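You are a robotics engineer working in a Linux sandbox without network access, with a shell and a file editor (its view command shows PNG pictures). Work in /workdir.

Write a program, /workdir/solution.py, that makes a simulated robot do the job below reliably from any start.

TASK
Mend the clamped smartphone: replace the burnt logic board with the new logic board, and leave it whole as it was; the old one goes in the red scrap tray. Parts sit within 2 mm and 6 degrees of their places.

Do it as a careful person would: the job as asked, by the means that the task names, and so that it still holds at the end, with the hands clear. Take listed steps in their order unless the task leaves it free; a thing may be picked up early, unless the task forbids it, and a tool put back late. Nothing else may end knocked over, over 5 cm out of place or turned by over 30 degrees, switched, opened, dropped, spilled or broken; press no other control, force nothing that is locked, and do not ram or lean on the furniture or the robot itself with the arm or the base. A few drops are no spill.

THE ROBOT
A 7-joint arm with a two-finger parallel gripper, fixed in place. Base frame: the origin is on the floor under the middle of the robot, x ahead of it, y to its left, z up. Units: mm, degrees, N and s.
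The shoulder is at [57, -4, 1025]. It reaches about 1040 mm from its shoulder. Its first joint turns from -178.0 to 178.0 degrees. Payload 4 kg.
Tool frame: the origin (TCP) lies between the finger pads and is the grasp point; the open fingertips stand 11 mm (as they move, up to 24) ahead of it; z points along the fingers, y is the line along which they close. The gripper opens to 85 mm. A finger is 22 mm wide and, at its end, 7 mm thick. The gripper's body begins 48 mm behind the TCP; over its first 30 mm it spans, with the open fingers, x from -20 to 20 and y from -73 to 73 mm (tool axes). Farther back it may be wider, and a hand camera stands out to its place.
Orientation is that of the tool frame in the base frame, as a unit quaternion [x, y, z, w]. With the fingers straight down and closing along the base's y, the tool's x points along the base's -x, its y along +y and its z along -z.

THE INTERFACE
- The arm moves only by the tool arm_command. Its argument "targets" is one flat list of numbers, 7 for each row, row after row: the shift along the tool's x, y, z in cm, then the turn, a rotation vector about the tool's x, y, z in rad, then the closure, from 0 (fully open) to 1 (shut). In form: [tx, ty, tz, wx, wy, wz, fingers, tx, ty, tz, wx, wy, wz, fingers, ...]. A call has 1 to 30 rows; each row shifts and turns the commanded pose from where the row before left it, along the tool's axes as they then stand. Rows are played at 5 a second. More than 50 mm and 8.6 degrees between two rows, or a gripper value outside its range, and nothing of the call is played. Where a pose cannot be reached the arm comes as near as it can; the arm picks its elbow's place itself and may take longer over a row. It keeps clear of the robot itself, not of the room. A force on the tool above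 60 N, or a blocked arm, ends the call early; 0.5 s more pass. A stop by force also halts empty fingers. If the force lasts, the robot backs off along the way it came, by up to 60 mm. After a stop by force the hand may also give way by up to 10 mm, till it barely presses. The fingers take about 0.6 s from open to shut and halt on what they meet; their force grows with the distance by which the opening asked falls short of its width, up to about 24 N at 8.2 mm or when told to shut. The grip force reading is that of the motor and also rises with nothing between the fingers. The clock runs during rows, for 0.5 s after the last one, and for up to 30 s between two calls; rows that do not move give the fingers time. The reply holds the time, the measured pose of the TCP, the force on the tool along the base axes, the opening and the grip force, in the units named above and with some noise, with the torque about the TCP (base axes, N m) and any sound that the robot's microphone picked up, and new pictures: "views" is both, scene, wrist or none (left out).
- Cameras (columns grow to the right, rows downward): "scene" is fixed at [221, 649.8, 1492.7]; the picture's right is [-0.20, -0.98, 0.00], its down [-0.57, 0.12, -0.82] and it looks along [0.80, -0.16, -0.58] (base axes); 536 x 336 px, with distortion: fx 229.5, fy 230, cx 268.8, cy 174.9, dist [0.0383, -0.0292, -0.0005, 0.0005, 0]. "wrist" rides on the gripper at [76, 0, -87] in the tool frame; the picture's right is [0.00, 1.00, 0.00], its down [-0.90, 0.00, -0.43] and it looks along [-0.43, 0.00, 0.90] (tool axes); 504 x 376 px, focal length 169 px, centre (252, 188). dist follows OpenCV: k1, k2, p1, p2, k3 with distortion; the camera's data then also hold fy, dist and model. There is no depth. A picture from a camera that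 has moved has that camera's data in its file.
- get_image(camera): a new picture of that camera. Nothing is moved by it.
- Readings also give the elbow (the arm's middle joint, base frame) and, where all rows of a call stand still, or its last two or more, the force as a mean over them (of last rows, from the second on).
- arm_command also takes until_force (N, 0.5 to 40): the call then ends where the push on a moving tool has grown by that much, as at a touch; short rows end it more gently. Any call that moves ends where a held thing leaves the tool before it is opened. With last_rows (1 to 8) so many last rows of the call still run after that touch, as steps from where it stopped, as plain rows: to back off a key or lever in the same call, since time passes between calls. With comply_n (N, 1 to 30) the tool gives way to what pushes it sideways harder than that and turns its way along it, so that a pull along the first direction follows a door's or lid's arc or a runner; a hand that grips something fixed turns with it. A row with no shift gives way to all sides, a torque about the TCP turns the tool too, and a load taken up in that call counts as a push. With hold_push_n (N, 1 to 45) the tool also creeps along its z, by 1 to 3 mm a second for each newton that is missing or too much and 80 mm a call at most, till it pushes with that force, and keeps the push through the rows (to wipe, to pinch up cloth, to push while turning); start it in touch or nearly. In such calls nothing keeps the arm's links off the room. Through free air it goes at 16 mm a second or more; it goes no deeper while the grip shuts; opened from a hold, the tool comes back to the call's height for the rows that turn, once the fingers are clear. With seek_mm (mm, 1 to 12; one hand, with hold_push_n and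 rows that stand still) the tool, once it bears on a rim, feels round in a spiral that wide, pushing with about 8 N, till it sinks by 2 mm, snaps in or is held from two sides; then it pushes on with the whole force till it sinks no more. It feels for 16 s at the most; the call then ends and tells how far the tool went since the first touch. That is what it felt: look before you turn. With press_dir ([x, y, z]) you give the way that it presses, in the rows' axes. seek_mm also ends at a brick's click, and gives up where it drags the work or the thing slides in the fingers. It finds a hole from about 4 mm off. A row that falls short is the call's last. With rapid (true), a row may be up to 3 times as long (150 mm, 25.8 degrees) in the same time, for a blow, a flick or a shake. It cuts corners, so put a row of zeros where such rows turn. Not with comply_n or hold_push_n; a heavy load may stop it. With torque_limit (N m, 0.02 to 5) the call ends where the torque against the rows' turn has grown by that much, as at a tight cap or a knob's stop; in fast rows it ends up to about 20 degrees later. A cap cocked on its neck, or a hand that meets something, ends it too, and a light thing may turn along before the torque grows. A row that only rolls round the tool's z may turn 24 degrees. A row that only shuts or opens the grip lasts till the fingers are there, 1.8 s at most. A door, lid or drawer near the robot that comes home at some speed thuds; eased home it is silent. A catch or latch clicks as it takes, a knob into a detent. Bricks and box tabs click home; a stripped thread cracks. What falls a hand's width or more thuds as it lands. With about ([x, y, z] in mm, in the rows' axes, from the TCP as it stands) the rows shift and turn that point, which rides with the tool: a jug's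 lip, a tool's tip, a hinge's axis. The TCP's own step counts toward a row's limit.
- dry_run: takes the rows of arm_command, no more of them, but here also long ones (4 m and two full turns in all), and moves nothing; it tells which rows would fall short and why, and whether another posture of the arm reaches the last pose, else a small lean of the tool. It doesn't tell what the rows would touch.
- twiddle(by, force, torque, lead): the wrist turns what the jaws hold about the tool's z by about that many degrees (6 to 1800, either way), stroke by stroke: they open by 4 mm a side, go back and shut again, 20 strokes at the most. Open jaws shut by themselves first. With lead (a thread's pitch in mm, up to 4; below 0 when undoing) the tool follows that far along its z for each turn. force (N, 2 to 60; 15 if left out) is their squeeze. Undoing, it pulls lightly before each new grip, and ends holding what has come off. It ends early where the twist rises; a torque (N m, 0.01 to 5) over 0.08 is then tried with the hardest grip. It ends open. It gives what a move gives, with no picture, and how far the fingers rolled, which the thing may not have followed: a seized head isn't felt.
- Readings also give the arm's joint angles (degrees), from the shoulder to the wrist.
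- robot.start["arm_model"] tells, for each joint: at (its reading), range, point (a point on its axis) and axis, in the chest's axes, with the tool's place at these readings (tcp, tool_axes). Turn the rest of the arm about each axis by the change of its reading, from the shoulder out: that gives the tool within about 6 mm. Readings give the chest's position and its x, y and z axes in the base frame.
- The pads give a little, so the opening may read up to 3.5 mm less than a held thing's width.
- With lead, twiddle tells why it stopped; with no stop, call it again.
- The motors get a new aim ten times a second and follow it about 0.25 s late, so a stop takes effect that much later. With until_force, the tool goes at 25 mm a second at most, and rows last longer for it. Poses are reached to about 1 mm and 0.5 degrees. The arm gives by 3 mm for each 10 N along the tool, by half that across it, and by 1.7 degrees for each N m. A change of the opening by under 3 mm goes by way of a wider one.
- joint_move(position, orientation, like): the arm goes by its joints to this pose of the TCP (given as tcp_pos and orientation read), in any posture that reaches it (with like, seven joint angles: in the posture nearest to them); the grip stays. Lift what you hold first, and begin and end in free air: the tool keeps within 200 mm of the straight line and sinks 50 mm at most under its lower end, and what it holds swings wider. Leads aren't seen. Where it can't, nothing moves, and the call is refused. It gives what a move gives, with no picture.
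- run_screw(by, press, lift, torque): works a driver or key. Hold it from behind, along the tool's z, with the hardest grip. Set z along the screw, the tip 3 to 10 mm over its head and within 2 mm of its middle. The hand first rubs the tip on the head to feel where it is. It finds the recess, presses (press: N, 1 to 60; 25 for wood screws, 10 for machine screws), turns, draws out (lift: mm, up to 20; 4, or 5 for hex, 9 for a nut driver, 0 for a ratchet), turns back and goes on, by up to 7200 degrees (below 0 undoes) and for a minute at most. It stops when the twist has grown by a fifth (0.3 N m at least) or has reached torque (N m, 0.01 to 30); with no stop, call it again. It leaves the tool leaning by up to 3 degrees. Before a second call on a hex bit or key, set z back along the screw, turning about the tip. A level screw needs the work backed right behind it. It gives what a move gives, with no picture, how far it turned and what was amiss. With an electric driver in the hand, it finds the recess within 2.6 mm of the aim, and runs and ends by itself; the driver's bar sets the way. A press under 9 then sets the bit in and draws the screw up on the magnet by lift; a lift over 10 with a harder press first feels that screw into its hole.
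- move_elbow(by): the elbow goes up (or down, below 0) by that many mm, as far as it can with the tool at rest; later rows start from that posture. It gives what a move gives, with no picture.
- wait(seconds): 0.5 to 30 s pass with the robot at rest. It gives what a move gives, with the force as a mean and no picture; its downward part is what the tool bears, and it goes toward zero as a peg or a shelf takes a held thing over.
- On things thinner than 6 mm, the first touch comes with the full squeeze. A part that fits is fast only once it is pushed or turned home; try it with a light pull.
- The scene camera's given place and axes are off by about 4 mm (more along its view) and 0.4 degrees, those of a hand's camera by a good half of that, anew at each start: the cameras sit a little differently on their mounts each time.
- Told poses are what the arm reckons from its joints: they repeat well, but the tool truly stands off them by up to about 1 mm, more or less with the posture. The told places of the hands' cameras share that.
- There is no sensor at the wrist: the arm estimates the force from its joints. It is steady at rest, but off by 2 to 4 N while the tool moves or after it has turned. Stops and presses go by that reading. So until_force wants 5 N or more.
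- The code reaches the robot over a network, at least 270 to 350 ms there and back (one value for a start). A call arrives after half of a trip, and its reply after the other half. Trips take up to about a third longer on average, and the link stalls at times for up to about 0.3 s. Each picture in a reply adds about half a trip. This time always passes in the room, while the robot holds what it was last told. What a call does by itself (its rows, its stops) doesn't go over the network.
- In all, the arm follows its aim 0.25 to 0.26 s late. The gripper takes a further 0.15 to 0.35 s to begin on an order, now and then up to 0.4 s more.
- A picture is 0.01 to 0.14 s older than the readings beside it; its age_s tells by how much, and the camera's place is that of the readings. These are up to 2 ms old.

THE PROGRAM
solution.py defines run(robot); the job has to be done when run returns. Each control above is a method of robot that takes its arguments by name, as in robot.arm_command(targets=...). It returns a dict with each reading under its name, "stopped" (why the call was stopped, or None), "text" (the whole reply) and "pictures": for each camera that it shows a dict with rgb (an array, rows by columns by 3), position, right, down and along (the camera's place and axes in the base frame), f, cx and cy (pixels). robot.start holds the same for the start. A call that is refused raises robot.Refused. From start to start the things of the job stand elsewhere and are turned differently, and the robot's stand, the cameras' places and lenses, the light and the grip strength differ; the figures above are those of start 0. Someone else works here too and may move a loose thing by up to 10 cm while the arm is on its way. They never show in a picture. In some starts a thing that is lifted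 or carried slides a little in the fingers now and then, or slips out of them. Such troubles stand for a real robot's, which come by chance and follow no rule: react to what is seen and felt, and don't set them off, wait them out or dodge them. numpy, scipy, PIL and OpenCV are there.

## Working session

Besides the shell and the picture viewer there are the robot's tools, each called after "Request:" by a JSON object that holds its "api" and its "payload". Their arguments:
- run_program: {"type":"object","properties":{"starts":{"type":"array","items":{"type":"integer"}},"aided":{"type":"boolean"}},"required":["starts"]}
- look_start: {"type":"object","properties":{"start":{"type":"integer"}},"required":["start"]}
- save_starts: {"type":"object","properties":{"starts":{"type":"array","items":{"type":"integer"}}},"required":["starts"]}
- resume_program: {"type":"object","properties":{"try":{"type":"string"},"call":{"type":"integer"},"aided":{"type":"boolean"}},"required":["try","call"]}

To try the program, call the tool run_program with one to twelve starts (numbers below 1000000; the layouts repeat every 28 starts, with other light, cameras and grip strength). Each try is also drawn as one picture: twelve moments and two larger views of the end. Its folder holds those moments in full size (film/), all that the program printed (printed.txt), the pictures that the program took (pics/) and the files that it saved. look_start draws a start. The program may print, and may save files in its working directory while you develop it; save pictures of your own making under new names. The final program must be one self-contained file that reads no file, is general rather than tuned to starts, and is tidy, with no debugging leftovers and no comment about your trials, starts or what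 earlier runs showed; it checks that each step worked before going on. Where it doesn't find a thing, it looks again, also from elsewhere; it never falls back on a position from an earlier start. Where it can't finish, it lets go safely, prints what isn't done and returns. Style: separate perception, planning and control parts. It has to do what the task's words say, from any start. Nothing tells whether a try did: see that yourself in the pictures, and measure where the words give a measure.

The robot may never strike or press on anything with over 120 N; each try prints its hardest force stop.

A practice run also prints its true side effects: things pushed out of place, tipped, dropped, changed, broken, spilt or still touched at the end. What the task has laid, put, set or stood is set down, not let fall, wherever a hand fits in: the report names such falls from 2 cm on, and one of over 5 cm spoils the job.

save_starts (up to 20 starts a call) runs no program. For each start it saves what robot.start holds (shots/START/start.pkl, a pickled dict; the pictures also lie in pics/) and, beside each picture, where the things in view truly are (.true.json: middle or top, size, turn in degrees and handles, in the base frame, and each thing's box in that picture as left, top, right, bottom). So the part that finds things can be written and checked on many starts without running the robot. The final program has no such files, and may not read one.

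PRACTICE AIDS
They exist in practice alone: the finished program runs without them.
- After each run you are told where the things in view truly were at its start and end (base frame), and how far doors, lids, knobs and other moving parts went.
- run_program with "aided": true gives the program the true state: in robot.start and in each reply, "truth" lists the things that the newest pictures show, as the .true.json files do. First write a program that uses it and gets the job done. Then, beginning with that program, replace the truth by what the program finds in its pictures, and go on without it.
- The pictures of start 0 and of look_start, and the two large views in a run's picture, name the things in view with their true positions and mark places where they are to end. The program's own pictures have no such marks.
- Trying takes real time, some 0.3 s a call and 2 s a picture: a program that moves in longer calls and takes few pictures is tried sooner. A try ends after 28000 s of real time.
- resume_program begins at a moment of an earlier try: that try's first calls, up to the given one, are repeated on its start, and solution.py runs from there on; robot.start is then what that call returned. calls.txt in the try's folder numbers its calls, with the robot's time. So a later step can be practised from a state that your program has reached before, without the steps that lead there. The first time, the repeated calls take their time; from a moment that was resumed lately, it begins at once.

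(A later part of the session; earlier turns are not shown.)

```bash
cd /workdir && wc -l src/* && cat src/e_arm.py
```

```text
  114 src/a_geometry.py
  116 src/b_shapes.py
  393 src/c_perception.py
  222 src/d_planning.py
  155 src/e_arm.py
  503 src/f_job.py
 1503 total
# =============================================================================
# Control: the arm
# =============================================================================

class Setback(Exception):
    """A step went wrong and can be tried again."""


class Arm:
    """Moves, touches and pictures, in terms of poses."""
    PRESS = 3.0

    def __init__(self, robot, workspace):
        self.robot, self.workspace = robot, workspace
        self.mount = Mount()
        self.sounds = []
        self.take(robot.start)
        self.aim = self.tool
        self.asked_opening = FULL_OPENING
        self.fell_short = False

    def take(self, reply):
        self.reply = reply
        self.tool = pose(*reply["tcp_pos"])
        self.tool[:3, :3] = Rotation.from_quat(reply["orientation"]).as_matrix()
        self.opening = reply["gripper_width"]
        for line in reply["text"].splitlines():
            if line.startswith("heard:"):
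                self.sounds += [sound.strip() for sound in line[6:].split(",")]

    @property
    def lowest(self):
        return lowest_point(self.tool, self.opening)

    @property
    def cramped(self):
        """Whether a joint has come to its limit, or the wrist has flipped over."""
        joints = self.reply["joint angles"]
        return self.fell_short or abs(wrap(joints[6] - self.workspace.roll(self.tool))) > 75

    def view(self):
        return View(self.reply["pictures"]["wrist"], self.tool, self.opening, self.mount)

    def path(self, target, step, turn):
        """Poses from the aim to the target; the hand turns the way its last joint has room for."""
        space, start = self.workspace, self.aim
        joint = self.reply["joint angles"][6]
        spin = (space.roll(target) - (joint + wrap(space.roll(start) - joint))
                + wrap(space.azimuth(target) - space.azimuth(start)))
        if abs(wrap(spin)) < 20:
            spin = wrap(spin)
        lean = to_twist(inv(pose(yaw=spin) @ start) @ target)[3:]
        shift = target[:3, 3] - start[:3, 3]
        count = int(max(1, np.ceil(np.linalg.norm(shift) / step), np.ceil(np.hypot(spin, 1.3 * np.linalg.norm(lean)) / turn)))
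        poses = []
        for share in np.arange(1, count + 1) / count:
            poses.append(pose(yaw=share * spin) @ start @ from_twist(np.r_[0, 0, 0, share * lean]))
            poses[-1][:3, 3] = start[:3, 3] + share * shift
        return poses

    def move(self, target, step=35.0, turn=7.0, opening=None, rest=0, picture=False, **options):
        """Go straight to a pose.  Returns False if a touch ended the move early."""
        if opening is not None:
            self.asked_opening = opening
        closure = float(np.clip(1 - self.asked_opening / FULL_OPENING, 0, 1))
        poses = [self.aim] + self.path(target, step, turn) + [target] * rest
        twists = [to_twist(inv(a) @ b) for a, b in zip(poses, poses[1:])]
        rows = [[*(t[:3] / 10), *np.radians(t[3:]), closure] for t in twists]
        for first in range(0, len(rows), 30):
            if picture and first + 30 >= len(rows):
                options["views"] = "wrist"
            self.take(self.robot.arm_command(targets=[float(v) for row in rows[first:first + 30] for v in row], **options))
            stopped = self.reply["stopped"]
            if not stopped:
                continue
            self.aim = self.tool
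            if "left the tool" in stopped:
                if self.opening < self.asked_opening + 2:
                    raise Setback("it slipped out of the fingers")
                options.pop("views", None)
                return self.move(target, step, turn, rest=rest, picture=picture, **options)
            if "until_force" not in options:
                raise Setback("the arm was stopped: " + stopped)
            return False
        self.aim = target
        error = to_twist(inv(target) @ self.tool)
        if np.linalg.norm(error[:3]) > 20 or np.linalg.norm(error[3:]) > 6:
            self.aim, self.fell_short = self.tool, True
            raise Setback("the arm fell short of a pose")
        return True

    def swing(self, target, step=35.0, turn=7.0, opening=None, **options):
        """Go to a pose in free air; for a wide turn, the hand is first set upright."""
        leaning = [tilt(tool) > 30 for tool in (self.aim, target)]
        if any(leaning) and abs(wrap(heading(target) - heading(self.aim))) > 45:
            for tool in (self.aim, target):
                upright = pointing_down(*apply(tool, [0, 0, 25]), heading(tool)) @ pose(0, 0, -25)
                self.move(self.workspace.pulled_in(upright, 5), step, turn, opening)
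        self.move(target, step, turn, opening, **options)

    def home_in(self, target, tolerance=0.35, tries=3, **options):
        """Go to a pose in free air and trim the aim until the readings agree with it."""
        self.move(target, **options)
        for _ in range(tries):
            error = to_twist(inv(self.tool) @ target)
            if np.linalg.norm(error[:3]) < tolerance and np.linalg.norm(error[3:]) < 0.4:
                break
            self.move(self.aim @ from_twist(0.55 * error))
            self.aim = target

    def lift(self, by, up=UP, **options):
        return self.move(raised(self.aim, by, up), **options)

    def above(self, frame, up=UP):
        """How far the tool stands above a pose."""
        return (self.tool[:3, 3] - frame[:3, 3]) @ up

    def feel_down(self, depth, step=1.0, up=UP):
        """Lower the hand until it bears lightly on something.  Returns whether it does.

        The force reading alone can deceive, so a touch counts only if the hand
        then fails to follow a further short step.
        """
        goal = raised(self.aim, -depth, up)
        while depth > 0.1 and not self.lift(-depth, up, step=step, until_force=5):
            stop = self.tool
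            self.lift(-self.PRESS, up, step=1, rest=1)
            if self.above(stop, up) > -self.PRESS / 2:
                return True
            depth = (self.aim[:3, 3] - goal[:3, 3]) @ up
        return False

    def ease(self, by=0.0, up=UP, **options):
        """Take the pressure off after a touch, and rise by so much more."""
        self.lift(self.above(self.aim, up) + by, up, step=2, **options)

    def set_opening(self, opening, picture=False):
        self.move(self.aim, opening=opening, rest=3, picture=picture)

    def look(self, target, **options):
        self.swing(target, rest=1, picture=True, **options)
        return self.view()

    def unfold(self, target):
        """Go by the joints to a high pose, in the posture with the elbow up."""
        space, self.fell_short = self.workspace, False
        like = [space.azimuth(target), 10, 0, 85, 0, 70, space.roll(target)]
        try:
            self.take(self.robot.joint_move(position=target[:3, 3].tolist(), like=[float(a) for a in like],
                                            orientation=Rotation.from_matrix(target[:3, :3]).as_quat().tolist()))
            self.aim = self.tool
        except self.robot.Refused:
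            self.move(target)
```

```bash
cd /workdir && cat src/f_job.py
```

```text
# =============================================================================
# Control: the job
# =============================================================================

class Job:
    CARRY_HEIGHT = 34.0
    # Camera places in the clamp's frame, with the hand's yaw and pitch.
    SURVEY = [(0, -110, 250, 90, 25), (-140, -100, 190, 90, 25), (70, -110, 180, 90, 25), (-20, -10, 170, 90, 0),
              (-30, -60, 190, 180, 25), (-190, -20, 160, 180, 0), (-110, -40, 150, 180, -10), (-70, 0, 160, 180, 0)]
    # The same about the last known place of a thing that is looked for.
    LOOKOUTS = [(0, -90, 200, 90, 25), (-110, 0, 180, 180, 0), (10, -10, 190, 90, 0), (-90, -130, 260, 90, 25),
                (40, -170, 260, 90, 25), (-20, 0, 180, 180, 0)]

    def __init__(self, robot):
        self.space = Workspace(robot.start)
        self.arm = Arm(robot, self.space)
        self.parts = self.shell, self.guard, self.ribbon, self.burnt, self.new = phone_parts()
        self.clamp = self.plan = self.tray = self.block = self.held = None
        self.steps = ([(f"take the {p.name} off", p, self.park) for p in (self.shell, self.guard, self.ribbon)]
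                      + [("put the burnt logic board in the scrap tray", self.burnt, self.scrap)]
                      + [(f"fit the {p.name}", p, self.install) for p in (self.new, self.ribbon, self.guard, self.shell)])

    @property
    def bench(self):
        return self.clamp[2, 3]

    def home(self, part):
        return self.clamp @ pose(part.home[0], 0, part.home[1])

    def work(self):
        self.survey(self.find_phone())
        while self.steps:
            text, part, deliver = self.steps[0]
            self.transfer(part, deliver)
            self.steps.pop(0)
            print("done:", text)

    # ---- Getting to know the bench ------------------------------------------

    def find_phone(self):
        """Look around from high up until two pictures agree on where the clamp is."""
        arm, space = self.arm, self.space

        def candidates(view):
            return [f for f in blue_patches(view) if np.linalg.norm(f[:2, 3] - space.shoulder[:2]) < space.span + 60]

        seen = candidates(arm.view())
        azimuth = space.azimuth(seen[0] if seen else arm.tool)
        arm.move(space.pulled_in(at_height(arm.aim, max(arm.aim[2, 3], space.shoulder[2] + 100))))
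        arm.unfold(space.lookout(azimuth))
        for turn in (0, 15, -15, 35, 55, -35, -55, 75, 95, -75, -95):
            found = candidates(arm.look(space.lookout(np.clip(azimuth + turn, -150, 150))))
            for frame in found:
                if any(np.linalg.norm(frame[:3, 3] - other[:3, 3]) < 40 for other in seen):
                    return frame if wrap(heading(frame) - space.azimuth(frame)) < 0 else frame @ pose(yaw=180)
            seen += found
        raise GiveUp("the phone was not found")

    def look_from(self, frame, *place):
        return self.arm.look(self.space.viewpoint(frame, *place))

    def survey(self, rough):
        """Calibrate the camera, and find the clamp, the tray, the new board and bare bench."""
        first = self.look_from(rough, *self.SURVEY[0])
        shell = best_of(fit(SHELL, [first], guess, (5, 5, 15, 0.01, 0.01, 3), reaches=(7, 5, 3, 2, 1.5))
                        for z in (5, 20, 35) for guess in search(SHELL, first, raised(rough, z), 45, count=2))
        if shell is None:
            raise GiveUp("the phone's shell was not recognised")
        lift = self.shell.home[1]
        rough = pose(*shell.pose[:3, 3] - [0, 0, lift], heading(rough))
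        views = [first] + [self.look_from(rough, *place) for place in self.SURVEY[1:]]
        bench = calibrate(views, rough)
        if bench is None:
            raise GiveUp("the camera could not be calibrated")
        shell = best_of(fit(SHELL, views, levelled(shell.pose, bench + lift) @ pose(yaw=yaw), LYING, reaches=(7, 5, 3, 2, 1.5))
                        for yaw in (0, 180))
        if shell is None:
            raise GiveUp("the phone's shell was not recognised")
        felt = self.touch_shell(shell.pose)
        calibrate(views, raised(felt, -lift), felt=True)
        self.clamp = raised(fit(SHELL, views, felt, LYING).pose, -lift)
        for part in self.parts[:4]:
            part.place = self.home(part)

        self.tray = self.spot_in(views, TRAY, 0, 90)
        self.new.place = self.spot_in(views, BOARD, BLOCK.size[2], 180)
        self.block = self.spot_in(views, BLOCK, 0, 90, self.new.place, 60, needed=False)
        self.plan = BenchPlan(self.clamp, self.tray, views)

    def spot_in(self, views, shape, height, turn, around=None, radius=280, needed=True):
        """Find a thing in the survey's pictures, or else in new ones."""
        around = levelled(self.clamp if around is None else around, self.bench + height)
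        slack = LYING_AT_ANY_HEIGHT if height else LYING
        for view in views[:4]:
            fits = [fit(shape, [view], guess, slack) for guess in search(shape, view, around, radius, turn)]
            found = best_of(fit(shape, views, f.pose, slack) for f in fits if f.good)
            if found and found.sure:
                return found.pose
        return self.look_for([shape], around, radius).pose if needed else None

    def touch_shell(self, seen):
        """Feel the top of the shell.  Returns its pose, at the height that the hand reckons."""
        arm = self.arm
        top = seen[2, 3] + SHELL.size[2]
        above = pointing_down(*apply(seen, [20, 0, 0])[:2], top + fingertip(10) + 6, heading(seen) + 180)
        arm.move(raised(above, 20), opening=10, rest=2)
        for _ in range(3):
            arm.move(above, step=8)
            if arm.feel_down(16) and abs(arm.lowest - top) < 3.5:
                felt = raised(seen, arm.lowest - top)
                arm.ease()
                arm.lift(25)
                return felt
        raise GiveUp("the phone is not at the height at which it was seen")

    def look_for(self, shapes, around, radius=130, plausible=lambda found: True):
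        """Search for a thing from one viewpoint after another.  Of its shapes, the first is the one expected."""
        self.rise(70)
        self.arm.asked_opening = FULL_OPENING
        frame = pose(*around[:2, 3], self.bench, self.space.azimuth(around) - 90)
        views, leads, best = [], {shape: [] for shape in shapes}, None
        for place in self.LOOKOUTS:
            views.append(self.look_from(frame, *place))
            self.loosen_up()
            checked = [self.settled(f.shape, views[-3:], f.pose) for fits in leads.values() for f in fits]
            best = best_of([f for f in checked if f.sure and plausible(f)] + ([best] if best else []))
            if best and best.edges + best.colour > 1.6 and (best.shape is shapes[0] or len(views) > 3):
                break
            for shape in shapes:
                fits = [f for z in (0, 12, 24) for f in sightings(shape, views[-1], levelled(around, self.bench + z), radius)]
                fits = [f for f in leads[shape] + fits if f.edges > 0.4 and plausible(f)]
                leads[shape] = sorted(fits, key=lambda f: -f.score)[:5]
        if best is None:
            raise GiveUp(f"the {shapes[0].name} was not found")
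        return best

    def settled(self, shape, views, guess):
        """Fit a thing in several pictures; level, and on a known surface, where that does as well."""
        free = fit(shape, views, guess, ANYHOW, reaches=(8, 6, 4, 3, 2, 1.5))
        levels = self.bench + np.array([0, TRAY_FLOOR, BLOCK.face, BLOCK.size[2]]
                                       + [part.home[1] for part in self.parts if shape is part.sides[0]])
        near = [z for z in levels if abs(z - max(free.pose[2, 3], self.bench)) < 2.5 and tilt(free.pose) < 10]
        flat = best_of(fit(shape, views, levelled(free.pose, z), LYING) for z in near)
        return flat if flat and flat.score > free.score - 0.05 else free

    def find_again(self, part):
        """Search for a lost part.  Returns whether it lies where it was thought to."""
        taken = [(self.clamp, CLAMP_SIZE)] + [(p.place, p.shape.size) for p in self.parts if p is not part]

        def plausible(found):
            """An underside has few marks, so it counts only away from the things that resemble it."""
            return found.shape is part.sides[0] or not any(
                np.all(abs((inv(frame) @ found.pose)[:2, 3]) < np.divide(size[:2], 2)) for frame, size in taken)

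        found = self.look_for(part.sides, part.place, plausible=plausible)
        unmoved = found.shape is part.shape and np.all(abs(to_twist(inv(part.place) @ found.pose)) < [2.5, 2.5, 1.5, 5, 5, 5])
        part.place, part.face_down, part.lost = found.pose, found.shape is not part.sides[0], False
        return unmoved

    def in_seat(self, part):
        offset = to_twist(inv(self.home(part)) @ part.place)
        return not part.face_down and np.all(abs(offset) < [2.5, 2.5, 1.5, 3, 3, 4])

    def on_bench(self, part):
        return abs(part.place[2, 3] - self.bench) < 1.5 and tilt(part.place) < 1

    def in_tray(self, part):
        return np.all(abs((inv(self.tray) @ part.place)[:3, 3]) < [30, 40, 12])

    def footprints(self, except_for):
        """The pose and size of all that is known to stand on the bench."""
        things = [(self.clamp, CLAMP_SIZE), (self.tray, TRAY.size), (self.block, BLOCK.size)]
        things += [(part.place, part.shape.size) for part in self.parts if part is not except_for]
        return [(frame, size) for frame, size in things if frame is not None]

    def solids(self, except_for):
        """The blocks that the hand must keep out of, the bench among them."""
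        blocks = [(raised(self.clamp, -100), (2000, 2000, 100))]
        for frame, solids in ((self.clamp, CLAMP_SOLIDS), (self.tray, TRAY_SOLIDS), (self.block, BLOCK_SOLIDS)):
            blocks += [(frame @ pose(*solid[:2]), solid[2:]) for solid in solids if frame is not None]
        return blocks + [(p.place, (*p.shape.size[:2], p.shape.face)) for p in self.parts if p is not except_for]

    # ---- Picking up ---------------------------------------------------------

    def transfer(self, part, deliver):
        """Pick a part up and deliver it, beginning anew after each setback."""
        failed = []
        for _ in range(16):
            try:
                if part.lost:
                    self.find_again(part)
                    if self.has_arrived(part, deliver):
                        return
                grip = self.sight(part, failed, deliver == self.install)
                failed.append(grip)
                self.pick(part, grip)
                failed.clear()
                if deliver != self.install or (grip in part.fitting and not part.face_down and tilt(part.place) < 1):
                    return deliver(part)
                if grip == part.turning:
                    self.turn_over(part)
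                else:
                    self.park(part)
            except Setback as setback:
                print(f"{part.name}: {setback}")
                self.recover(part)
        raise GiveUp(f"the {part.name} could not be handled")

    def has_arrived(self, part, deliver):
        """Whether a part that left the fingers early is, all the same, where it was to go."""
        if deliver == self.install:
            return self.in_seat(part) and self.arm.sounds[-1:] == ["snap"]
        return self.in_tray(part) if deliver == self.scrap else self.on_bench(part)

    def recover(self, part):
        """Get the hand empty and clear after a setback."""
        for _ in range(3):
            if self.held and self.holds(part):
                try:
                    self.loosen_up()
                    self.rise(self.CARRY_HEIGHT)
                    return self.park(part)
                except Setback as setback:
                    print(f"{part.name}: {setback}")
        if self.held and self.holds(part):
            raise GiveUp(f"the {part.name} could not be set down")
        if self.held:
            part.place, part.lost = levelled(self.arm.tool @ part.in_hand, self.bench), True
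            self.held = None
        self.loosen_up()
        self.rise(55)

    def loosen_up(self):
        """Bring a cramped arm back to its usual posture, high over the bench."""
        if not self.arm.cramped:
            return
        for _ in range(4):
            with suppress(Setback):
                self.rise(160)
        x, y, _ = self.arm.tool[:3, 3]
        self.arm.unfold(self.space.pulled_in(pointing_down(x, y, self.bench + 220, heading(self.clamp) + 180), 40))

    def rise(self, height):
        """Lift the hand until the fingertips are at least this high over the bench."""
        missing = self.bench + height - self.arm.lowest
        if missing > 2:
            self.arm.move(self.space.pulled_in(raised(self.arm.aim, missing), 5), step=15)

    def holds(self, part):
        return abs(self.arm.opening - part.held_by.width) < 2.5

    def choose_grip(self, part, failed, to_fit):
        """The first grip that is in reach, leaves the hand clear, and is unlike those that have just failed."""
        seated, solids = self.in_seat(part), self.solids(part)
        grips = list(part.fitting if seated else part.grips())
        in_line = -10 < wrap(heading(part.place) - heading(self.clamp)) < 45
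        if to_fit and part.face_down and self.on_bench(part) and in_line:
            grips.insert(0, part.turning)
        grips = [grip for grip in grips if self.space.allows(raised(grip.tool(part.place), 25), 6 if seated else 12)]
        if not grips:
            raise GiveUp(f"the {part.name} is out of reach")

        def cost(grip):
            alike = sum(0.2 * (other == grip) + 0.3 * ((other.yaw - grip.yaw) % 180 == 0) for other in failed[1:])
            return alike + (0 if seated else max(0.7, grip.overlap(part.place, solids)))

        return min(grips, key=cost)

    def sight(self, part, failed, to_fit):
        """Hover over a part and see where it lies just now.  Returns the grip to use."""
        arm, confirmed = self.arm, False
        for _ in range(4):
            grip = self.choose_grip(part, failed, to_fit)
            target = grip.tool(part.place)
            hover = self.space.pulled_in(raised(target, 20, part.place[:3, 2]), 5)
            if apart(hover, arm.aim) > 15 or abs(wrap(heading(hover) - heading(arm.aim))) > 10:
                self.rise(45)
                high = raised(hover, max(0, self.bench + 45 - lowest_point(hover, grip.width)))
                arm.swing(self.space.pulled_in(high, 5), opening=grip.opening)
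            seen = fit(part.shape, [arm.look(hover, step=15, opening=grip.opening)], part.place, LYING)
            if seen.good and apart(seen.pose, part.place) < 3.5:
                part.place = seen.pose
                return grip
            if confirmed:
                return grip
            confirmed = self.find_again(part)
        raise Setback("it does not stay where it was seen")

    def reach_for(self, part, grip):
        """Bring the open fingers down beside the part; by touch, where they are to reach the ground."""
        arm = self.arm
        target, up = grip.tool(part.place), part.place[:3, 2]
        clearance = max(2.0, part.shape.size[2] - grip.z - grip.advance + 1.5)
        arm.home_in(raised(target, clearance, up), step=8)
        if self.on_bench(part) or (self.in_seat(part) and grip.z < 0):
            touched = arm.feel_down(arm.lowest - part.place[2, 3] + 7)
            if not touched or arm.lowest - part.place[2, 3] > 1.8:
                raise Setback("the fingers did not come down on the ground beside it")
            if self.on_bench(part):
                part.place = at_height(part.place, arm.lowest)
            arm.ease(grip.advance + max(grip.z, 0.0))
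        elif arm.feel_down(clearance, up=up):
            if arm.above(target, up) > part.shape.face - grip.z - 1.0:
                raise Setback("the fingers landed on something")
            arm.ease(grip.advance, up)
        elif abs(arm.above(target, up)) > 0.5:
            arm.home_in(target, tolerance=0.6)

    def pick(self, part, grip):
        arm = self.arm
        self.reach_for(part, grip)
        part.held_by = grip
        try:
            arm.set_opening(grip.squeeze, picture=True)
            if not self.holds(part):
                raise Setback(f"the fingers closed to {arm.opening:.1f} mm")
        except Setback:
            arm.set_opening(grip.opening)
            raise
        view = arm.view()
        gripped = fit(part.shape, [view], part.place, LYING)
        if gripped.good:
            part.place = gripped.pose
        if self.in_seat(part) and part.seat is None:
            part.seat = part.place
        part.in_hand, part.looks = inv(arm.tool) @ part.place, as_seen(part.shape, view, part.place)
        self.held = part
        arm.sounds.clear()
        if not arm.lift(9, step=1.5, until_force=14):
            self.let_go(part, part.place[2, 3])
            raise Setback("it does not come free")
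        self.rise(self.CARRY_HEIGHT)
        self.carry(part, arm.tool @ part.in_hand)

    # ---- Carrying and putting down ------------------------------------------

    def tool_for(self, part, frame):
        """The tool pose that holds the part at this pose, or as nearly level as the hand may lean."""
        tool = frame @ inv(part.in_hand)
        pitch = np.degrees(np.arcsin(np.clip(tool[2, 0], -1, 1)))
        excess = pitch - np.clip(pitch, -28, max(45, part.held_by.pitch))
        pivot = tool @ pose(0, 0, fingertip(part.held_by.width))
        return pivot @ pose(pitch=-excess) @ inv(pivot) @ tool

    def carry(self, part, frame):
        """Carry the held part, level and low, to a place over this pose; then look at how it is held."""
        target = self.tool_for(part, levelled(frame, max(self.bench + self.CARRY_HEIGHT, frame[2, 3])))
        self.arm.swing(self.space.pulled_in(target, 4), step=14, turn=5, rest=1, picture=True)
        self.check_hold(part)

    def check_hold(self, part):
        """Update the part's pose in the hand from the newest picture."""
        arm = self.arm
        if not self.holds(part):
            raise Setback("it is no longer between the fingers")
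        part.in_hand = inv(arm.tool) @ follow(part.looks, arm.view(), arm.tool @ part.in_hand, part.held_by.x)

    def underside(self, part):
        """Height of the lowest point of the held part and the fingertips."""
        length, width = part.shape.size[:2]
        corners = [[x * length / 2, y * width / 2, 0] for x in (-1, 1) for y in (-1, 1)]
        return min(apply(self.arm.tool @ part.in_hand, corners)[:, 2].min(), self.arm.lowest)

    def lower_onto(self, part, level):
        """Lower the held part until it bears.  Returns whether it does so at the given level."""
        arm = self.arm
        bears = arm.feel_down(max(1.0, self.underside(part) - level - 5), step=2.5) or arm.feel_down(arm.lowest - level + 7)
        return bears and self.underside(part) - level < 3.0

    def let_go(self, part, level):
        """Open the fingers, rise, and see where the part has stayed."""
        arm = self.arm
        part.place = levelled(arm.tool @ part.in_hand, level)
        self.held = None
        arm.ease()
        arm.set_opening(part.held_by.opening)
        arm.lift(8, step=3)
        seen = fit(part.shape, [arm.look(self.space.pulled_in(raised(arm.aim, 14), 4), step=8)], part.place, LYING)
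        if seen.good:
            part.place = seen.pose
        else:
            self.find_again(part)

    def park(self, part):
        for _ in range(4):
            spot = self.plan.free_spot(part, self.footprints(part), self.solids(part), self.space)
            self.carry(part, spot)
            if self.lower_onto(part, self.bench):
                return self.let_go(part, self.bench)
            self.plan.rule_out(spot, part.shape.size)
            self.rise(self.CARRY_HEIGHT)
        raise GiveUp(f"the {part.name} could not be set down")

    def turn_over(self, part):
        """Stand the held part on its free end, past the upright, and lay it down the other way up.

        The last part of the turn takes place between the pads, in a light grip, as the free end bears on the bench.
        """
        arm = self.arm
        poses = laying_down(part, levelled(part.place, self.bench))
        arm.move(self.space.pulled_in(raised(arm.aim, part.shape.size[0]), 4), step=14)
        arm.swing(self.space.pulled_in(raised(poses[0], self.CARRY_HEIGHT + 10), 4), step=14, turn=5)
        arm.move(raised(poses[0], 5), step=8)
        arm.set_opening(part.held_by.width - 4)
        part.lost, self.held = True, None
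        for tool in poses:
            arm.move(tool, step=4, turn=3)
        arm.set_opening(part.held_by.opening)
        arm.lift(10, step=3)

    def spot_in_tray(self, part):
        """A pose for the part on the tray's floor, as far toward the clamp and the robot as the fingers allow."""
        toward = np.sign(inv(self.tray)[:2, :3] @ self.clamp[:3, :3] @ [-1, -0.7, 0])
        for yaw in (0, 15, 30, 45, 60, 75, 90, -30, -60, -90, -120):
            spot = pose(*self.tray[:2, 3], self.bench + TRAY_FLOOR, heading(self.clamp) + yaw)
            turn = abs(inv(self.tray) @ spot)[:2, :2]
            across = pose(yaw=part.held_by.yaw)[:2, :2]
            extent = np.maximum(turn @ part.shape.size[:2], turn @ abs(across) @ [30, part.held_by.opening + 16])
            shift = toward * np.maximum((np.array(TRAY.size[:2]) - extent) / 2 - 16, 0)
            spot = self.tray @ pose(*shift) @ inv(self.tray) @ spot
            if self.space.allows(raised(self.tool_for(part, spot), 30)):
                return spot
        raise GiveUp("the scrap tray is out of reach")

    def scrap(self, part):
        spot = self.spot_in_tray(part)
        self.carry(part, spot)
        seen = fit(TRAY, [self.arm.view()], self.tray, LYING)
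        there = seen.edges > 0.45 and seen.colour > 0.7 and apart(seen.pose, self.tray) < 5
        if not (there and self.lower_onto(part, spot[2, 3])):
            self.recover(part)
            self.tray = levelled(self.look_for([TRAY], self.tray).pose, self.bench)
            raise Setback("the tray was not where it had been seen")
        self.let_go(part, spot[2, 3])
        if not self.in_tray(part):
            raise Setback("it did not stay in the tray")

    # ---- Fitting ------------------------------------------------------------

    def install(self, part):
        """Put the held part into its seat, trying small shifts where it does not go in."""
        arm = self.arm
        seat = self.burnt.seat if part is self.new else part.seat
        seat = self.home(part) if seat is None else seat
        height = CLAMP_SIZE[2] + 1.5 - part.home[1] if part is self.shell else 7.0
        self.carry(part, seat)
        for x, y in ((0, 0), (0, 0), (-0.8, 0), (0.8, 0), (0, 0.8), (0, -0.8), (-1.5, 0), (1.5, 0)):
            above = raised(seat @ pose(x, y), height)
            slide = part.held_by.tool(np.eye(4)) @ part.in_hand
            if abs(slide[0, 3]) > 3.5 or abs(slide[2, 3]) > 2.0 or tilt(slide) > 6:
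                raise Setback("it sits askew in the fingers")
            arm.look(self.tool_for(part, above), step=5)
            self.check_hold(part)
            arm.home_in(self.tool_for(part, above))
            if self.push_home(part, seat, height):
                self.let_go(part, seat[2, 3])
                if not self.in_seat(part) or arm.sounds[-1:] == ["pop"]:
                    raise Setback("it did not stay in its seat")
                return
        raise Setback("it does not go into its seat")

    def push_home(self, part, seat, height):
        """Lower the part from over its seat and press it in.  Returns whether it went home."""
        arm = self.arm
        arm.sounds.clear()
        arm.feel_down(height + 6)
        if part.snaps and "snap" not in arm.sounds:
            arm.lift(-3, step=1, rest=1)
        if part.snaps and "snap" in arm.sounds:
            return True
        arm.ease(rest=1, picture=True)
        self.check_hold(part)
        offset = inv(seat) @ arm.tool @ part.in_hand
        return not part.snaps and offset[2, 3] < 2.0 and tilt(offset) < 4

    # ---- Ending -------------------------------------------------------------

    def withdraw(self):
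        """Set down what is still held, and take the hand clear."""
        arm = self.arm
        if self.held and self.holds(self.held):
            try:
                self.rise(self.CARRY_HEIGHT)
                self.park(self.held)
            except (Setback, GiveUp):
                arm.feel_down(arm.lowest - self.bench + 5, step=2)
                arm.ease()
                arm.set_opening(self.held.held_by.opening)
        arm.move(self.space.pulled_in(raised(arm.aim, 110)), step=20)
        arm.set_opening(FULL_OPENING)


def run(robot):
    job = Job(robot)
    try:
        job.work()
    except (GiveUp, Setback, robot.Refused) as reason:
        print("stopped:", reason)
        print("not done:", "; ".join(text for text, _, _ in job.steps))
    try:
        job.withdraw()
    except (Setback, robot.Refused) as reason:
        print("the hand could not be withdrawn:", reason)
```

```bash
cd /workdir && cat src/a_geometry.py src/b_shapes.py src/d_planning.py
```

```text
"""Replace the logic board of a clamped smartphone.

The phone is opened layer by layer (shell, guard, ribbon), the burnt board goes
into the scrap tray, and the new board and the three layers go back in.  Every
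place comes from the wrist camera and from touch.

Units are mm, degrees and N.  A pose is a 4 x 4 matrix in the base frame.  The
frame of a part lies in the middle of its underside, with x toward the camera
end of the phone and z up.
"""
from contextlib import suppress
from dataclasses import dataclass

import cv2
import numpy as np
from scipy.optimize import least_squares
from scipy.spatial.transform import Rotation

inv = np.linalg.inv
UP = np.array([0.0, 0.0, 1.0])


class GiveUp(Exception):
    """The job cannot be carried on."""


# =============================================================================
# Geometry
# =============================================================================

def pose(x=0.0, y=0.0, z=0.0, yaw=0.0, pitch=0.0, roll=0.0):
    result = np.eye(4)
    result[:3, :3] = Rotation.from_euler("ZYX", [yaw, pitch, roll], degrees=True).as_matrix()
    result[:3, 3] = x, y, z
    return result


def from_twist(twist):
    """The pose for three shifts and a rotation vector in degrees."""
    result = np.eye(4)
    result[:3, :3] = Rotation.from_rotvec(np.radians(twist[3:6])).as_matrix()
    result[:3, 3] = twist[:3]
    return result


def to_twist(frame):
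    return np.r_[frame[:3, 3], np.degrees(Rotation.from_matrix(frame[:3, :3]).as_rotvec())]


def apply(frame, points):
    return np.asarray(points, float) @ frame[:3, :3].T + frame[:3, 3]


def heading(frame):
    return np.degrees(np.arctan2(frame[1, 0], frame[0, 0]))


def tilt(frame):
    return np.degrees(np.arccos(np.clip(abs(frame[2, 2]), 0, 1)))


def wrap(angle):
    return (angle + 180) % 360 - 180


def levelled(frame, z=None):
    return pose(frame[0, 3], frame[1, 3], frame[2, 3] if z is None else z, heading(frame))


def raised(frame, by, up=UP):
    return pose(*(by * up)) @ frame


def at_height(frame, z):
    return raised(frame, z - frame[2, 3])


def apart(a, b):
    """Horizontal distance between two poses."""
    return np.linalg.norm(a[:2, 3] - b[:2, 3])


def pointing_down(x, y, z, yaw, pitch=0.0):
    """Tool pose with the fingers down, its x along yaw, leaning about its y."""
    return pose(x, y, z, yaw, roll=180) @ pose(pitch=pitch)


FINGER_HALF_WIDTH = 11.0
FULL_OPENING = 85.0
CAMERA_IN_TOOL = (76.0, 0.0, -87.0)


def fingertip(opening):
    """How far the fingertips stand ahead of the TCP at this opening."""
    return float(np.interp(opening, [0, 10, 24, 36, 48, 58, 70, 78, 85.3],
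                           [24.9, 25.2, 24.8, 23.9, 22.3, 20.3, 17.3, 14.7, 11.8]))


def hand_points(opening):
    """Points on the fingers, the gripper's body and the camera, in the tool frame."""
    tip = fingertip(opening)
    rings = [(FINGER_HALF_WIDTH, out, tip - back) for out in (0, 3.5, 7) for back in (0, 6, 14, 30)]
    rings += [(14, 14, tip - 28), (19, 14, tip - 42), (19, 26, tip - 42), (20, 31, -48)]
    fingers = [(x * half, side * (opening / 2 + out), z)
               for half, out, z in rings for x in (-1, -0.5, 0, 0.5, 1) for side in (-1, 1)]
    rear = [(x, y, z) for x, z in ((-58, -88), (-67, -108), (96, -75)) for y in range(-45, 46, 15)]
    return np.array(fingers + rear)


def lowest_point(tool, opening):
    """Height of the lowest corner of the fingertips."""
    return apply(tool, [[x, 0, fingertip(opening)] for x in (-FINGER_HALF_WIDTH, FINGER_HALF_WIDTH)])[:, 2].min()


# =============================================================================
# What the things look like
# =============================================================================

def edge(xy, normals, z, weight):
    """Points along an edge, as rows of x, y, z, the level normal and a weight."""
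    count = len(xy)
    return np.c_[xy, np.full(count, z), np.broadcast_to(normals, (count, 2)), np.full(count, weight)]


def box(x0, x1, y0, y1, z, corner=1.0, sides="WESN", weight=1.0):
    """The straight sides of a rectangle: W and E end it in x, S and N in y."""
    def along(a, b):
        return np.linspace(a + corner, b - corner, max(3, int((b - a - 2 * corner) / 2) + 1))
    lines = {"W": ([(x0, y) for y in along(y0, y1)], (-1, 0)), "E": ([(x1, y) for y in along(y0, y1)], (1, 0)),
             "S": ([(x, y0) for x in along(x0, x1)], (0, -1)), "N": ([(x, y1) for x in along(x0, x1)], (0, 1))}
    return [edge(*lines[side], z, weight) for side in sides]


def disc(x, y, radius, z, weight=1.0):
    angles = np.linspace(0, 2 * np.pi, 12, endpoint=False)
    normals = np.c_[np.cos(angles), np.sin(angles)]
    return [edge([x, y] + radius * normals, normals, z, weight)]


def ramp(values, low, high):
    return np.clip((values - low) / (high - low), 0, 1)


def tint(rgb, colour):
    """How well each pixel fits a colour, from 0 to 1, whatever its brightness."""
    red, green, blue = np.moveaxis(np.log(rgb.astype(np.float32) + 8), -1, 0)
    if colour == "blue":
        return ramp(blue - red, 0.2, 0.35) * ramp(blue - green, 0.03, 0.12)
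    if colour == "red":
        return ramp(red - green, 0.35, 0.5) * ramp(blue - green, -0.45, -0.3)
    if colour == "green":
        return ramp(green - red, 0.03, 0.18) * ramp(green - blue, 0.0, 0.1)
    if colour == "orange":
        return ramp(red - blue, 0.45, 0.8) * ramp(green - blue, 0.2, 0.4) * ramp(red - green, 0.08, 0.2)
    if colour == "wood":
        return ramp(green - blue, 0.05, 0.2) * ramp(green - red, -0.5, -0.4)
    return ramp(blue - red, -0.12, 0.02) * ramp(red - blue, -0.5, -0.35)


PALETTE = {"blue": (110, 140, 200), "red": (190, 75, 70), "wood": (200, 170, 120), "green": (65, 112, 82),
           "orange": (215, 135, 50), "slate": (98, 101, 114), "gold": (220, 178, 95), "metal": (200, 200, 198),
           "grey": (85, 83, 86), "black": (45, 46, 48), "char": (66, 54, 48)}


class Shape:
    """A thing as the camera knows it: its edges, and patches of its colours, the main colour first."""

    def __init__(self, name, size, face, paint, edges):
        self.name, self.size, self.face, self.paint = name, size, face, paint
        self.radius = np.hypot(size[0], size[1]) / 2
        table = np.concatenate(edges)
        self.points, self.weights = table[:, :3], table[:, 5]
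        self.normals = np.c_[table[:, 3:5], np.zeros(len(table))]
        spots = [[(x, y, face) for x0, x1, y0, y1 in patches
                  for x in np.arange(x0, x1 + 0.1, 2) for y in np.arange(y0, y1 + 0.1, 2)] for patches in paint.values()]
        self.colour, self.coloured = next(iter(paint)), np.array(spots[0])
        self.spots, self.plain = np.concatenate(spots), len(paint) == 1
        self.spot_colours = np.concatenate([[PALETTE[colour]] * len(s) for colour, s in zip(paint, spots)])
        self.spot_weights = np.concatenate([np.full(len(s), len(s) ** -0.7) for s in spots])


SHELL = Shape("back shell", (122, 58, 8.3), 8.3, {"blue": [(-56, 44, -24, 24)]},
              box(-60.8, 60.8, -28.8, 28.8, 8.3, corner=8) + disc(51.3, 13.7, 3.8, 8.5, weight=2) + disc(51.3, 3.9, 1.7, 8.3))

GUARD = Shape("board guard", (36, 51, 4), 4,
              {"slate": [(-15, 5, 2, 22), (-16, -13, -22, 0), (10, 16, -22, 6)],
               "gold": [(-8, 4, -16, -4)], "black": [(11, 13, 12.5, 14.5)]},
              box(-18.2, 18.3, -25.5, 25.5, 3.8, corner=3, weight=0.4)
              + box(-10.1, 6.6, -18.6, -2.1, 4, weight=2) + disc(12.2, 13.4, 4, 3.8, weight=1.5))
GUARD_BACK = Shape("board guard", (36, 51, 4), 3, {"slate": [(-15, 15, -20, 20)]},
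                   box(-18, 18, -25, 25, 1.5, corner=2, sides="WE") + box(-13, 13, -25, 25, 3.5, sides="SN"))

RIBBON_EDGES = (box(-33, 33, -5.1, 5.1, 2.6, sides="SN", weight=0.5) + box(-33, 33, -5, 5, 2.8, sides="WE", weight=2)
                + box(-41.1, -33, -6.1, 6.1, 3, sides="WSN") + box(33, 41.1, -6.1, 6.1, 3.2, sides="ESN"))
RIBBON, RIBBON_BACK = (
    Shape("ribbon connector", (82, 12, 3), 2.6,
          {"orange": [(-31, 31, -3, 3)], "grey": [(-38, -36, -3, 3)], plug: [(36, 38, -3, 3)]}, RIBBON_EDGES)
    for plug in ("metal", "black"))

BOARD_EDGES = (box(-18.3, 14, -25.4, 25.4, 2.4, sides="WSN") + box(-18, 18.2, -20.4, 20.4, 2.4, sides="E")
               + box(-15.4, -4.1, 13, 22, 4, weight=2))
BOARD = Shape("logic board", (36, 51, 5), 3,
              {"green": [(-16, -10, -23, -8), (13, 16, -17, -7), (13, 16, 3, 6), (-16, -10, 8, 10)],
               "metal": [(-5, 8, -19, -5), (-13, -6, 15, 20)], "gold": [(-15, -13, -3, 3)],
               "black": [(-4, 0, 3, 8), (10, 14, 11, 16)]},
              BOARD_EDGES + box(-7.1, 10, -21, -3, 4) + box(-17, -10.6, -5.1, 5.1, 2.7))
BURNT_BOARD = Shape("burnt logic board", (36, 51, 5), 3,
                    {"green": [(-16, -10, -23, -21), (13, 16, -17, -7), (13, 16, 3, 6), (-16, -10, 8, 10)],
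                     "metal": [(-13, -6, 15, 20)], "gold": [(-15, -13, -1, 3)], "char": [(-5, 8, -19, -5)],
                     "black": [(-4, 0, 3, 8), (10, 14, 11, 16)]},
                    BOARD_EDGES + box(-17, -10.6, -5.1, 5.1, 2.7, sides="N"))
BOARD_BACK = Shape("logic board", (36, 51, 5), 4, {"green": [(15, 16, -18, 18)], "metal": [(-14, 10, -21, 21)]},
                   box(-17.7, 13, -24.6, 24.6, 4.5) + box(13, 18.2, -20.4, 20.4, 3.5, sides="ESN"))

TRAY = Shape("scrap tray", (90, 110, 18), 18, {"red": [(-40, 40, -50, 50)]}, box(-45, 45, -55, 55, 18, corner=8))

BLOCK = Shape("board block", (80, 90, 16), 7.3, {"wood": [(-38, -30, -42, 42), (30, 38, -42, 42)]},
              box(-40, 40, -45, 45, 7.3, corner=3))

# The clamp's frame lies on the bench under the middle of the phone.
CLAMP_SIZE = (190, 88, 28)
TRAY_FLOOR = 4.0

# What the fingers must keep out of, as blocks: x and y of the middle, length, width and height.
CLAMP_SOLIDS = [(0, 0, 172, 88, 9), (0, 0, 122, 57, 19.5), (0, 0, 140, 38, 19.5), (95, 0, 50, 10, 19)]
TRAY_SOLIDS = [(0, 0, 90, 110, TRAY_FLOOR)] + [block for s in (-1, 1) for block in
                                               ((s * 43, 0, 5, 110, 18), (0, s * 53, 90, 5, 18))]
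BLOCK_SOLIDS = [(0, 0, 80, 90, 7.3), (0, 0, 20, 30, 16)]


# =============================================================================
# Planning
# =============================================================================

@dataclass(frozen=True)
class Grip:
    """A way to hold a part.

    The pads meet the part at its x, and the lowest point of the closed
    fingertips stands at its z.  yaw turns the hand from its usual way, in
    which the camera is over the part's -x end.  pitch leans the hand about the
    line on which the fingers close, so that only their corners reach down.
    """
    x: float
    z: float
    pitch: float
    width: float
    opening: float
    yaw: float = 0.0

    @property
    def squeeze(self):
        """The opening to ask for, so as to hold with the full force."""
        return self.width - (8.8 if self.width > 20 else 4.0)

    @property
    def advance(self):
        """How far the fingertips move forward as they close."""
        return fingertip(self.width) - fingertip(self.opening)

    def tool(self, part):
        side = np.sign(self.pitch)
        corner = pose(-FINGER_HALF_WIDTH * side, 0, fingertip(self.width))
        return part @ pose(self.x, yaw=self.yaw) @ pointing_down(3 * side, 0, self.z, 180, self.pitch) @ inv(corner)

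    def overlap(self, part, solids):
        """How deep the hand would reach into the worst of these blocks, with a margin around each."""
        points = apply(self.tool(part), np.r_[hand_points(self.opening), hand_points(self.width)])
        return max((np.multiply(size, [0.5, 0.5, 1]) + [2.5, 2.5, 0] - abs(apply(inv(frame), points))).min(axis=1).max()
                   for frame, size in solids)


@dataclass(eq=False)
class Part:
    """A part of the phone, and what is known of it."""
    name: str
    sides: tuple                # its shape from above, then from below
    home: tuple                 # x and z of its seat in the clamp's frame
    fitting: tuple              # the grips with which the fingers fit into the phone
    snaps: bool = True
    face_down: bool = False
    place: np.ndarray = None    # where it last lay
    lost: bool = False
    seat: np.ndarray = None     # where it was seen in the phone
    held_by: Grip = None
    in_hand: np.ndarray = None
    looks: Shape = None         # its edges as the camera saw them in the hand

    @property
    def shape(self):
        return self.sides[self.face_down]

    @property
    def turning(self):
        """The grip by one end, with the hand leaning far back, from which the part can be turned over."""
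        length, width = self.shape.size[:2]
        return Grip(10 - length / 2, 0, 58, self.fitting[0].width, width + 7, 180)

    def grips(self):
        """The fitting grips first, then others that serve to fetch the part."""
        yield from self.fitting
        length, width, height = self.shape.size
        usual = self.fitting[0]
        places = (usual.x, -usual.x) if width < 20 else (0, 8, -8) if length < 70 else (0, 20, -20, 40, -40)
        for z in (0.0, height / 4, height / 2):
            for x in places:
                for pitch in (-12, 12, -22, 22, 32, 42):
                    for yaw in (0, 180):
                        yield Grip(x, z, pitch, usual.width, width + 7, yaw)
                    if length < 70 and x == 0:
                        yield Grip(0, z - 0.5, pitch, length + 0.3, length + 9, -90)


def phone_parts():
    board_grips = (Grip(-5, -0.4, -15, 50.8, 55.5), Grip(4, -0.4, 15, 50.8, 55.5), Grip(4, -0.4, 24, 50.8, 55.5))
    return (Part("back shell", (SHELL,), (0, 19.6), (Grip(0, 1.5, 0, 58, 65),)),
            Part("board guard", (GUARD, GUARD_BACK), (39, 22), (Grip(-4, 0.4, -6, 50.8, 58), Grip(3, 0.4, 8, 50.8, 58))),
            Part("ribbon connector", (RIBBON, RIBBON_BACK), (-11, 22), (Grip(36.5, -0.2, -12, 11.9, 16),)),
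            Part("burnt logic board", (BURNT_BOARD, BOARD_BACK), (39.5, 19.5), board_grips, snaps=False),
            Part("new logic board", (BOARD, BOARD_BACK), (39.5, 19.5), board_grips, snaps=False))


def laying_down(part, spot):
    """Tool poses that lay a part, held by its turning grip, from standing on its free end onto a spot."""
    grip, length = part.turning, part.shape.size[0]
    corner = pose(-FINGER_HALF_WIDTH, 0, fingertip(grip.width))
    reach = length / 2 - grip.x + 3
    poses = []
    for share in np.linspace(0, 1, 6):
        lean = np.radians(grip.pitch - 45 + share * 65)
        poses.append(spot @ pointing_down(length / 2 - reach * np.sin(lean), 0, reach * np.cos(lean) + 2 * share,
                                          180, -45 + 50 * share ** 2) @ inv(corner))
    return poses


class Workspace:
    """Where the arm can put its hand."""
    ROLL_LIMIT = 150.0

    def __init__(self, start):
        points = np.array(start["arm_model"]["point"]) + start["chest position"]
        tcp = np.array(start["arm_model"]["tcp"]) + start["chest position"]
        self.shoulder = np.r_[points[0, :2], points[1, 2]]
        self.upper_arm, self.forearm = np.linalg.norm(points[[3, 5]] - points[[1, 3]], axis=1)
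        self.span = self.upper_arm + self.forearm
        self.hand = np.linalg.norm(tcp - points[5])

    def wrist(self, tool):
        return apply(tool, [0, 0, -self.hand]) - self.shoulder

    def azimuth(self, frame):
        x, y = frame[:2, 3] - self.shoulder[:2]
        return np.degrees(np.arctan2(y, x))

    def roll(self, tool):
        """About the angle of the last joint at this pose."""
        return wrap(heading(tool) - self.azimuth(tool))

    def bend(self, tool):
        """About the angle between forearm and hand.  With a straight wrist, the joints would have to spin."""
        x, y, z = wrist = self.wrist(tool)
        reach, out = np.linalg.norm(wrist), np.hypot(x, y)
        sag = np.arccos(np.clip((reach ** 2 + self.forearm ** 2 - self.upper_arm ** 2) / (2 * reach * self.forearm), -1, 1))
        return np.degrees(np.arctan2(z, out) - sag + np.arctan2(tool[:2, 2] @ [-x, -y] / out, -tool[2, 2])) + 90

    def allows(self, tool, margin=8.0):
        return (np.linalg.norm(self.wrist(tool)) < self.span - margin
                and abs(self.roll(tool)) < self.ROLL_LIMIT and self.bend(tool) > 12)

    def pulled_in(self, tool, margin=15.0):
        """The pose, drawn toward the robot as far as the arm's length demands."""
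        x, y, z = self.wrist(tool)
        excess = max(0.0, 1 - np.sqrt(max((self.span - margin) ** 2 - z * z, 0.0)) / np.hypot(x, y))
        return pose(-x * excess, -y * excess) @ tool

    def viewpoint(self, frame, x, y, z, yaw, pitch):
        """The tool pose for a camera place given in a level frame, or one with a like view that suits the arm."""
        for lean in np.linspace(pitch, min(pitch, 0), 6):
            ahead = z * np.tan(np.radians(pitch - lean))
            camera = frame @ pose(x, y, z, yaw) @ pointing_down(ahead, 0, 0, 0, lean)
            tool = self.pulled_in(camera @ inv(pose(*CAMERA_IN_TOOL)))
            if self.bend(tool) > 18:
                break
        return tool

    def lookout(self, azimuth):
        """A high pose near the robot from which the camera looks down and outward."""
        return self.viewpoint(pose(*self.shoulder, azimuth), 420, 0, 190, 0, 25)


def touches(layer, length, width, yaw):
    """Where on a map a rectangle of this size and turn would cover a marked cell."""
    half = int(np.hypot(length, width) / 2) + 1
    kernel = np.zeros((2 * half + 1, 2 * half + 1), np.float32)
    cv2.fillConvexPoly(kernel, np.round(cv2.boxPoints(((half, half), (length, width), yaw))).astype(np.int32), 1)
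    return cv2.filter2D(layer.astype(np.float32), -1, kernel) > 0.5


class BenchPlan:
    """The bench around the clamp, as a map with one cell to the mm."""
    HALF = (380, 200)

    def __init__(self, clamp, tray, views):
        self.clamp = clamp
        doubt = doubtful_ground(views, level_grid(clamp, *self.HALF))
        self.doubtful = np.pad(doubt[1:-1, 1:-1] > 0.58, 1, constant_values=True).astype(np.uint8)
        # A tall leaflet stands behind the tray, where the hand would meet it.
        self.doubtful[:, self.HALF[0] + int((inv(clamp) @ tray)[0, 3]):] = 1

    def paint(self, layer, frame, size):
        corners = np.array([[-1, -1, 0], [1, -1, 0], [1, 1, 0], [-1, 1, 0]]) * size / 2
        cells = apply(inv(self.clamp) @ levelled(frame), corners)[:, :2] + self.HALF
        cv2.fillConvexPoly(layer, np.round(cells).astype(np.int32), 1)

    def rule_out(self, frame, size):
        self.paint(self.doubtful, frame, size)

    def spots(self, part, things, yaw):
        """Bare spots with room for the part and the fingers.

        The near and the roomy come first.  Late come the cluttered back of the bench, the blurred
        rim of doubtful ground, and the place from which the part has just been taken.
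        """
        taken = np.zeros_like(self.doubtful)
        for frame, size in things:
            self.paint(taken, frame, size)
        length, width = part.shape.size[:2]
        cost = np.full(taken.shape, np.inf)
        x, y = np.meshgrid(*(np.arange(-half, half + 1) for half in self.HALF))
        for margin in (-10, -7, -4, 0, 3, 6, 9):
            room = 2 * max(margin, 0)
            blocked = touches(self.doubtful, length + 2 * margin, max(width + 2 * margin, 12), yaw)
            blocked |= touches(taken, length + room + 24, part.fitting[0].opening + room + 18, yaw)
            cost = np.where(blocked, cost, np.hypot(x - part.home[0], y) - 20 * margin + 2 * np.maximum(y - 50, 0))
        last_x, last_y = (inv(self.clamp) @ part.place)[:2, 3]
        cost += 100 * (np.hypot(x - last_x, y - last_y) < 15)
        usable = np.isfinite(cost) & (x % 3 == 0) & (y % 3 == 0)
        for place in np.c_[x[usable], y[usable]][np.argsort(cost[usable])]:
            yield self.clamp @ pose(*place, yaw=yaw)

    def free_spot(self, part, things, solids, workspace):
        """The best spot at which the hand fits as it holds the part now, and as it will hold it next."""
        def suits(grip, spot):
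            return workspace.allows(raised(grip.tool(spot), 45), 15) and grip.overlap(spot, solids) < 1

        for next_grips, yaw in [((part.turning,), yaw) for yaw in (0, 20, 40) if part.face_down] + [(part.fitting, 0)]:
            for spot in self.spots(part, things, yaw):
                if any(suits(grip, spot) for grip in next_grips) and suits(part.held_by, spot):
                    return spot
        raise GiveUp(f"there is no free spot on the bench for the {part.name}")
```

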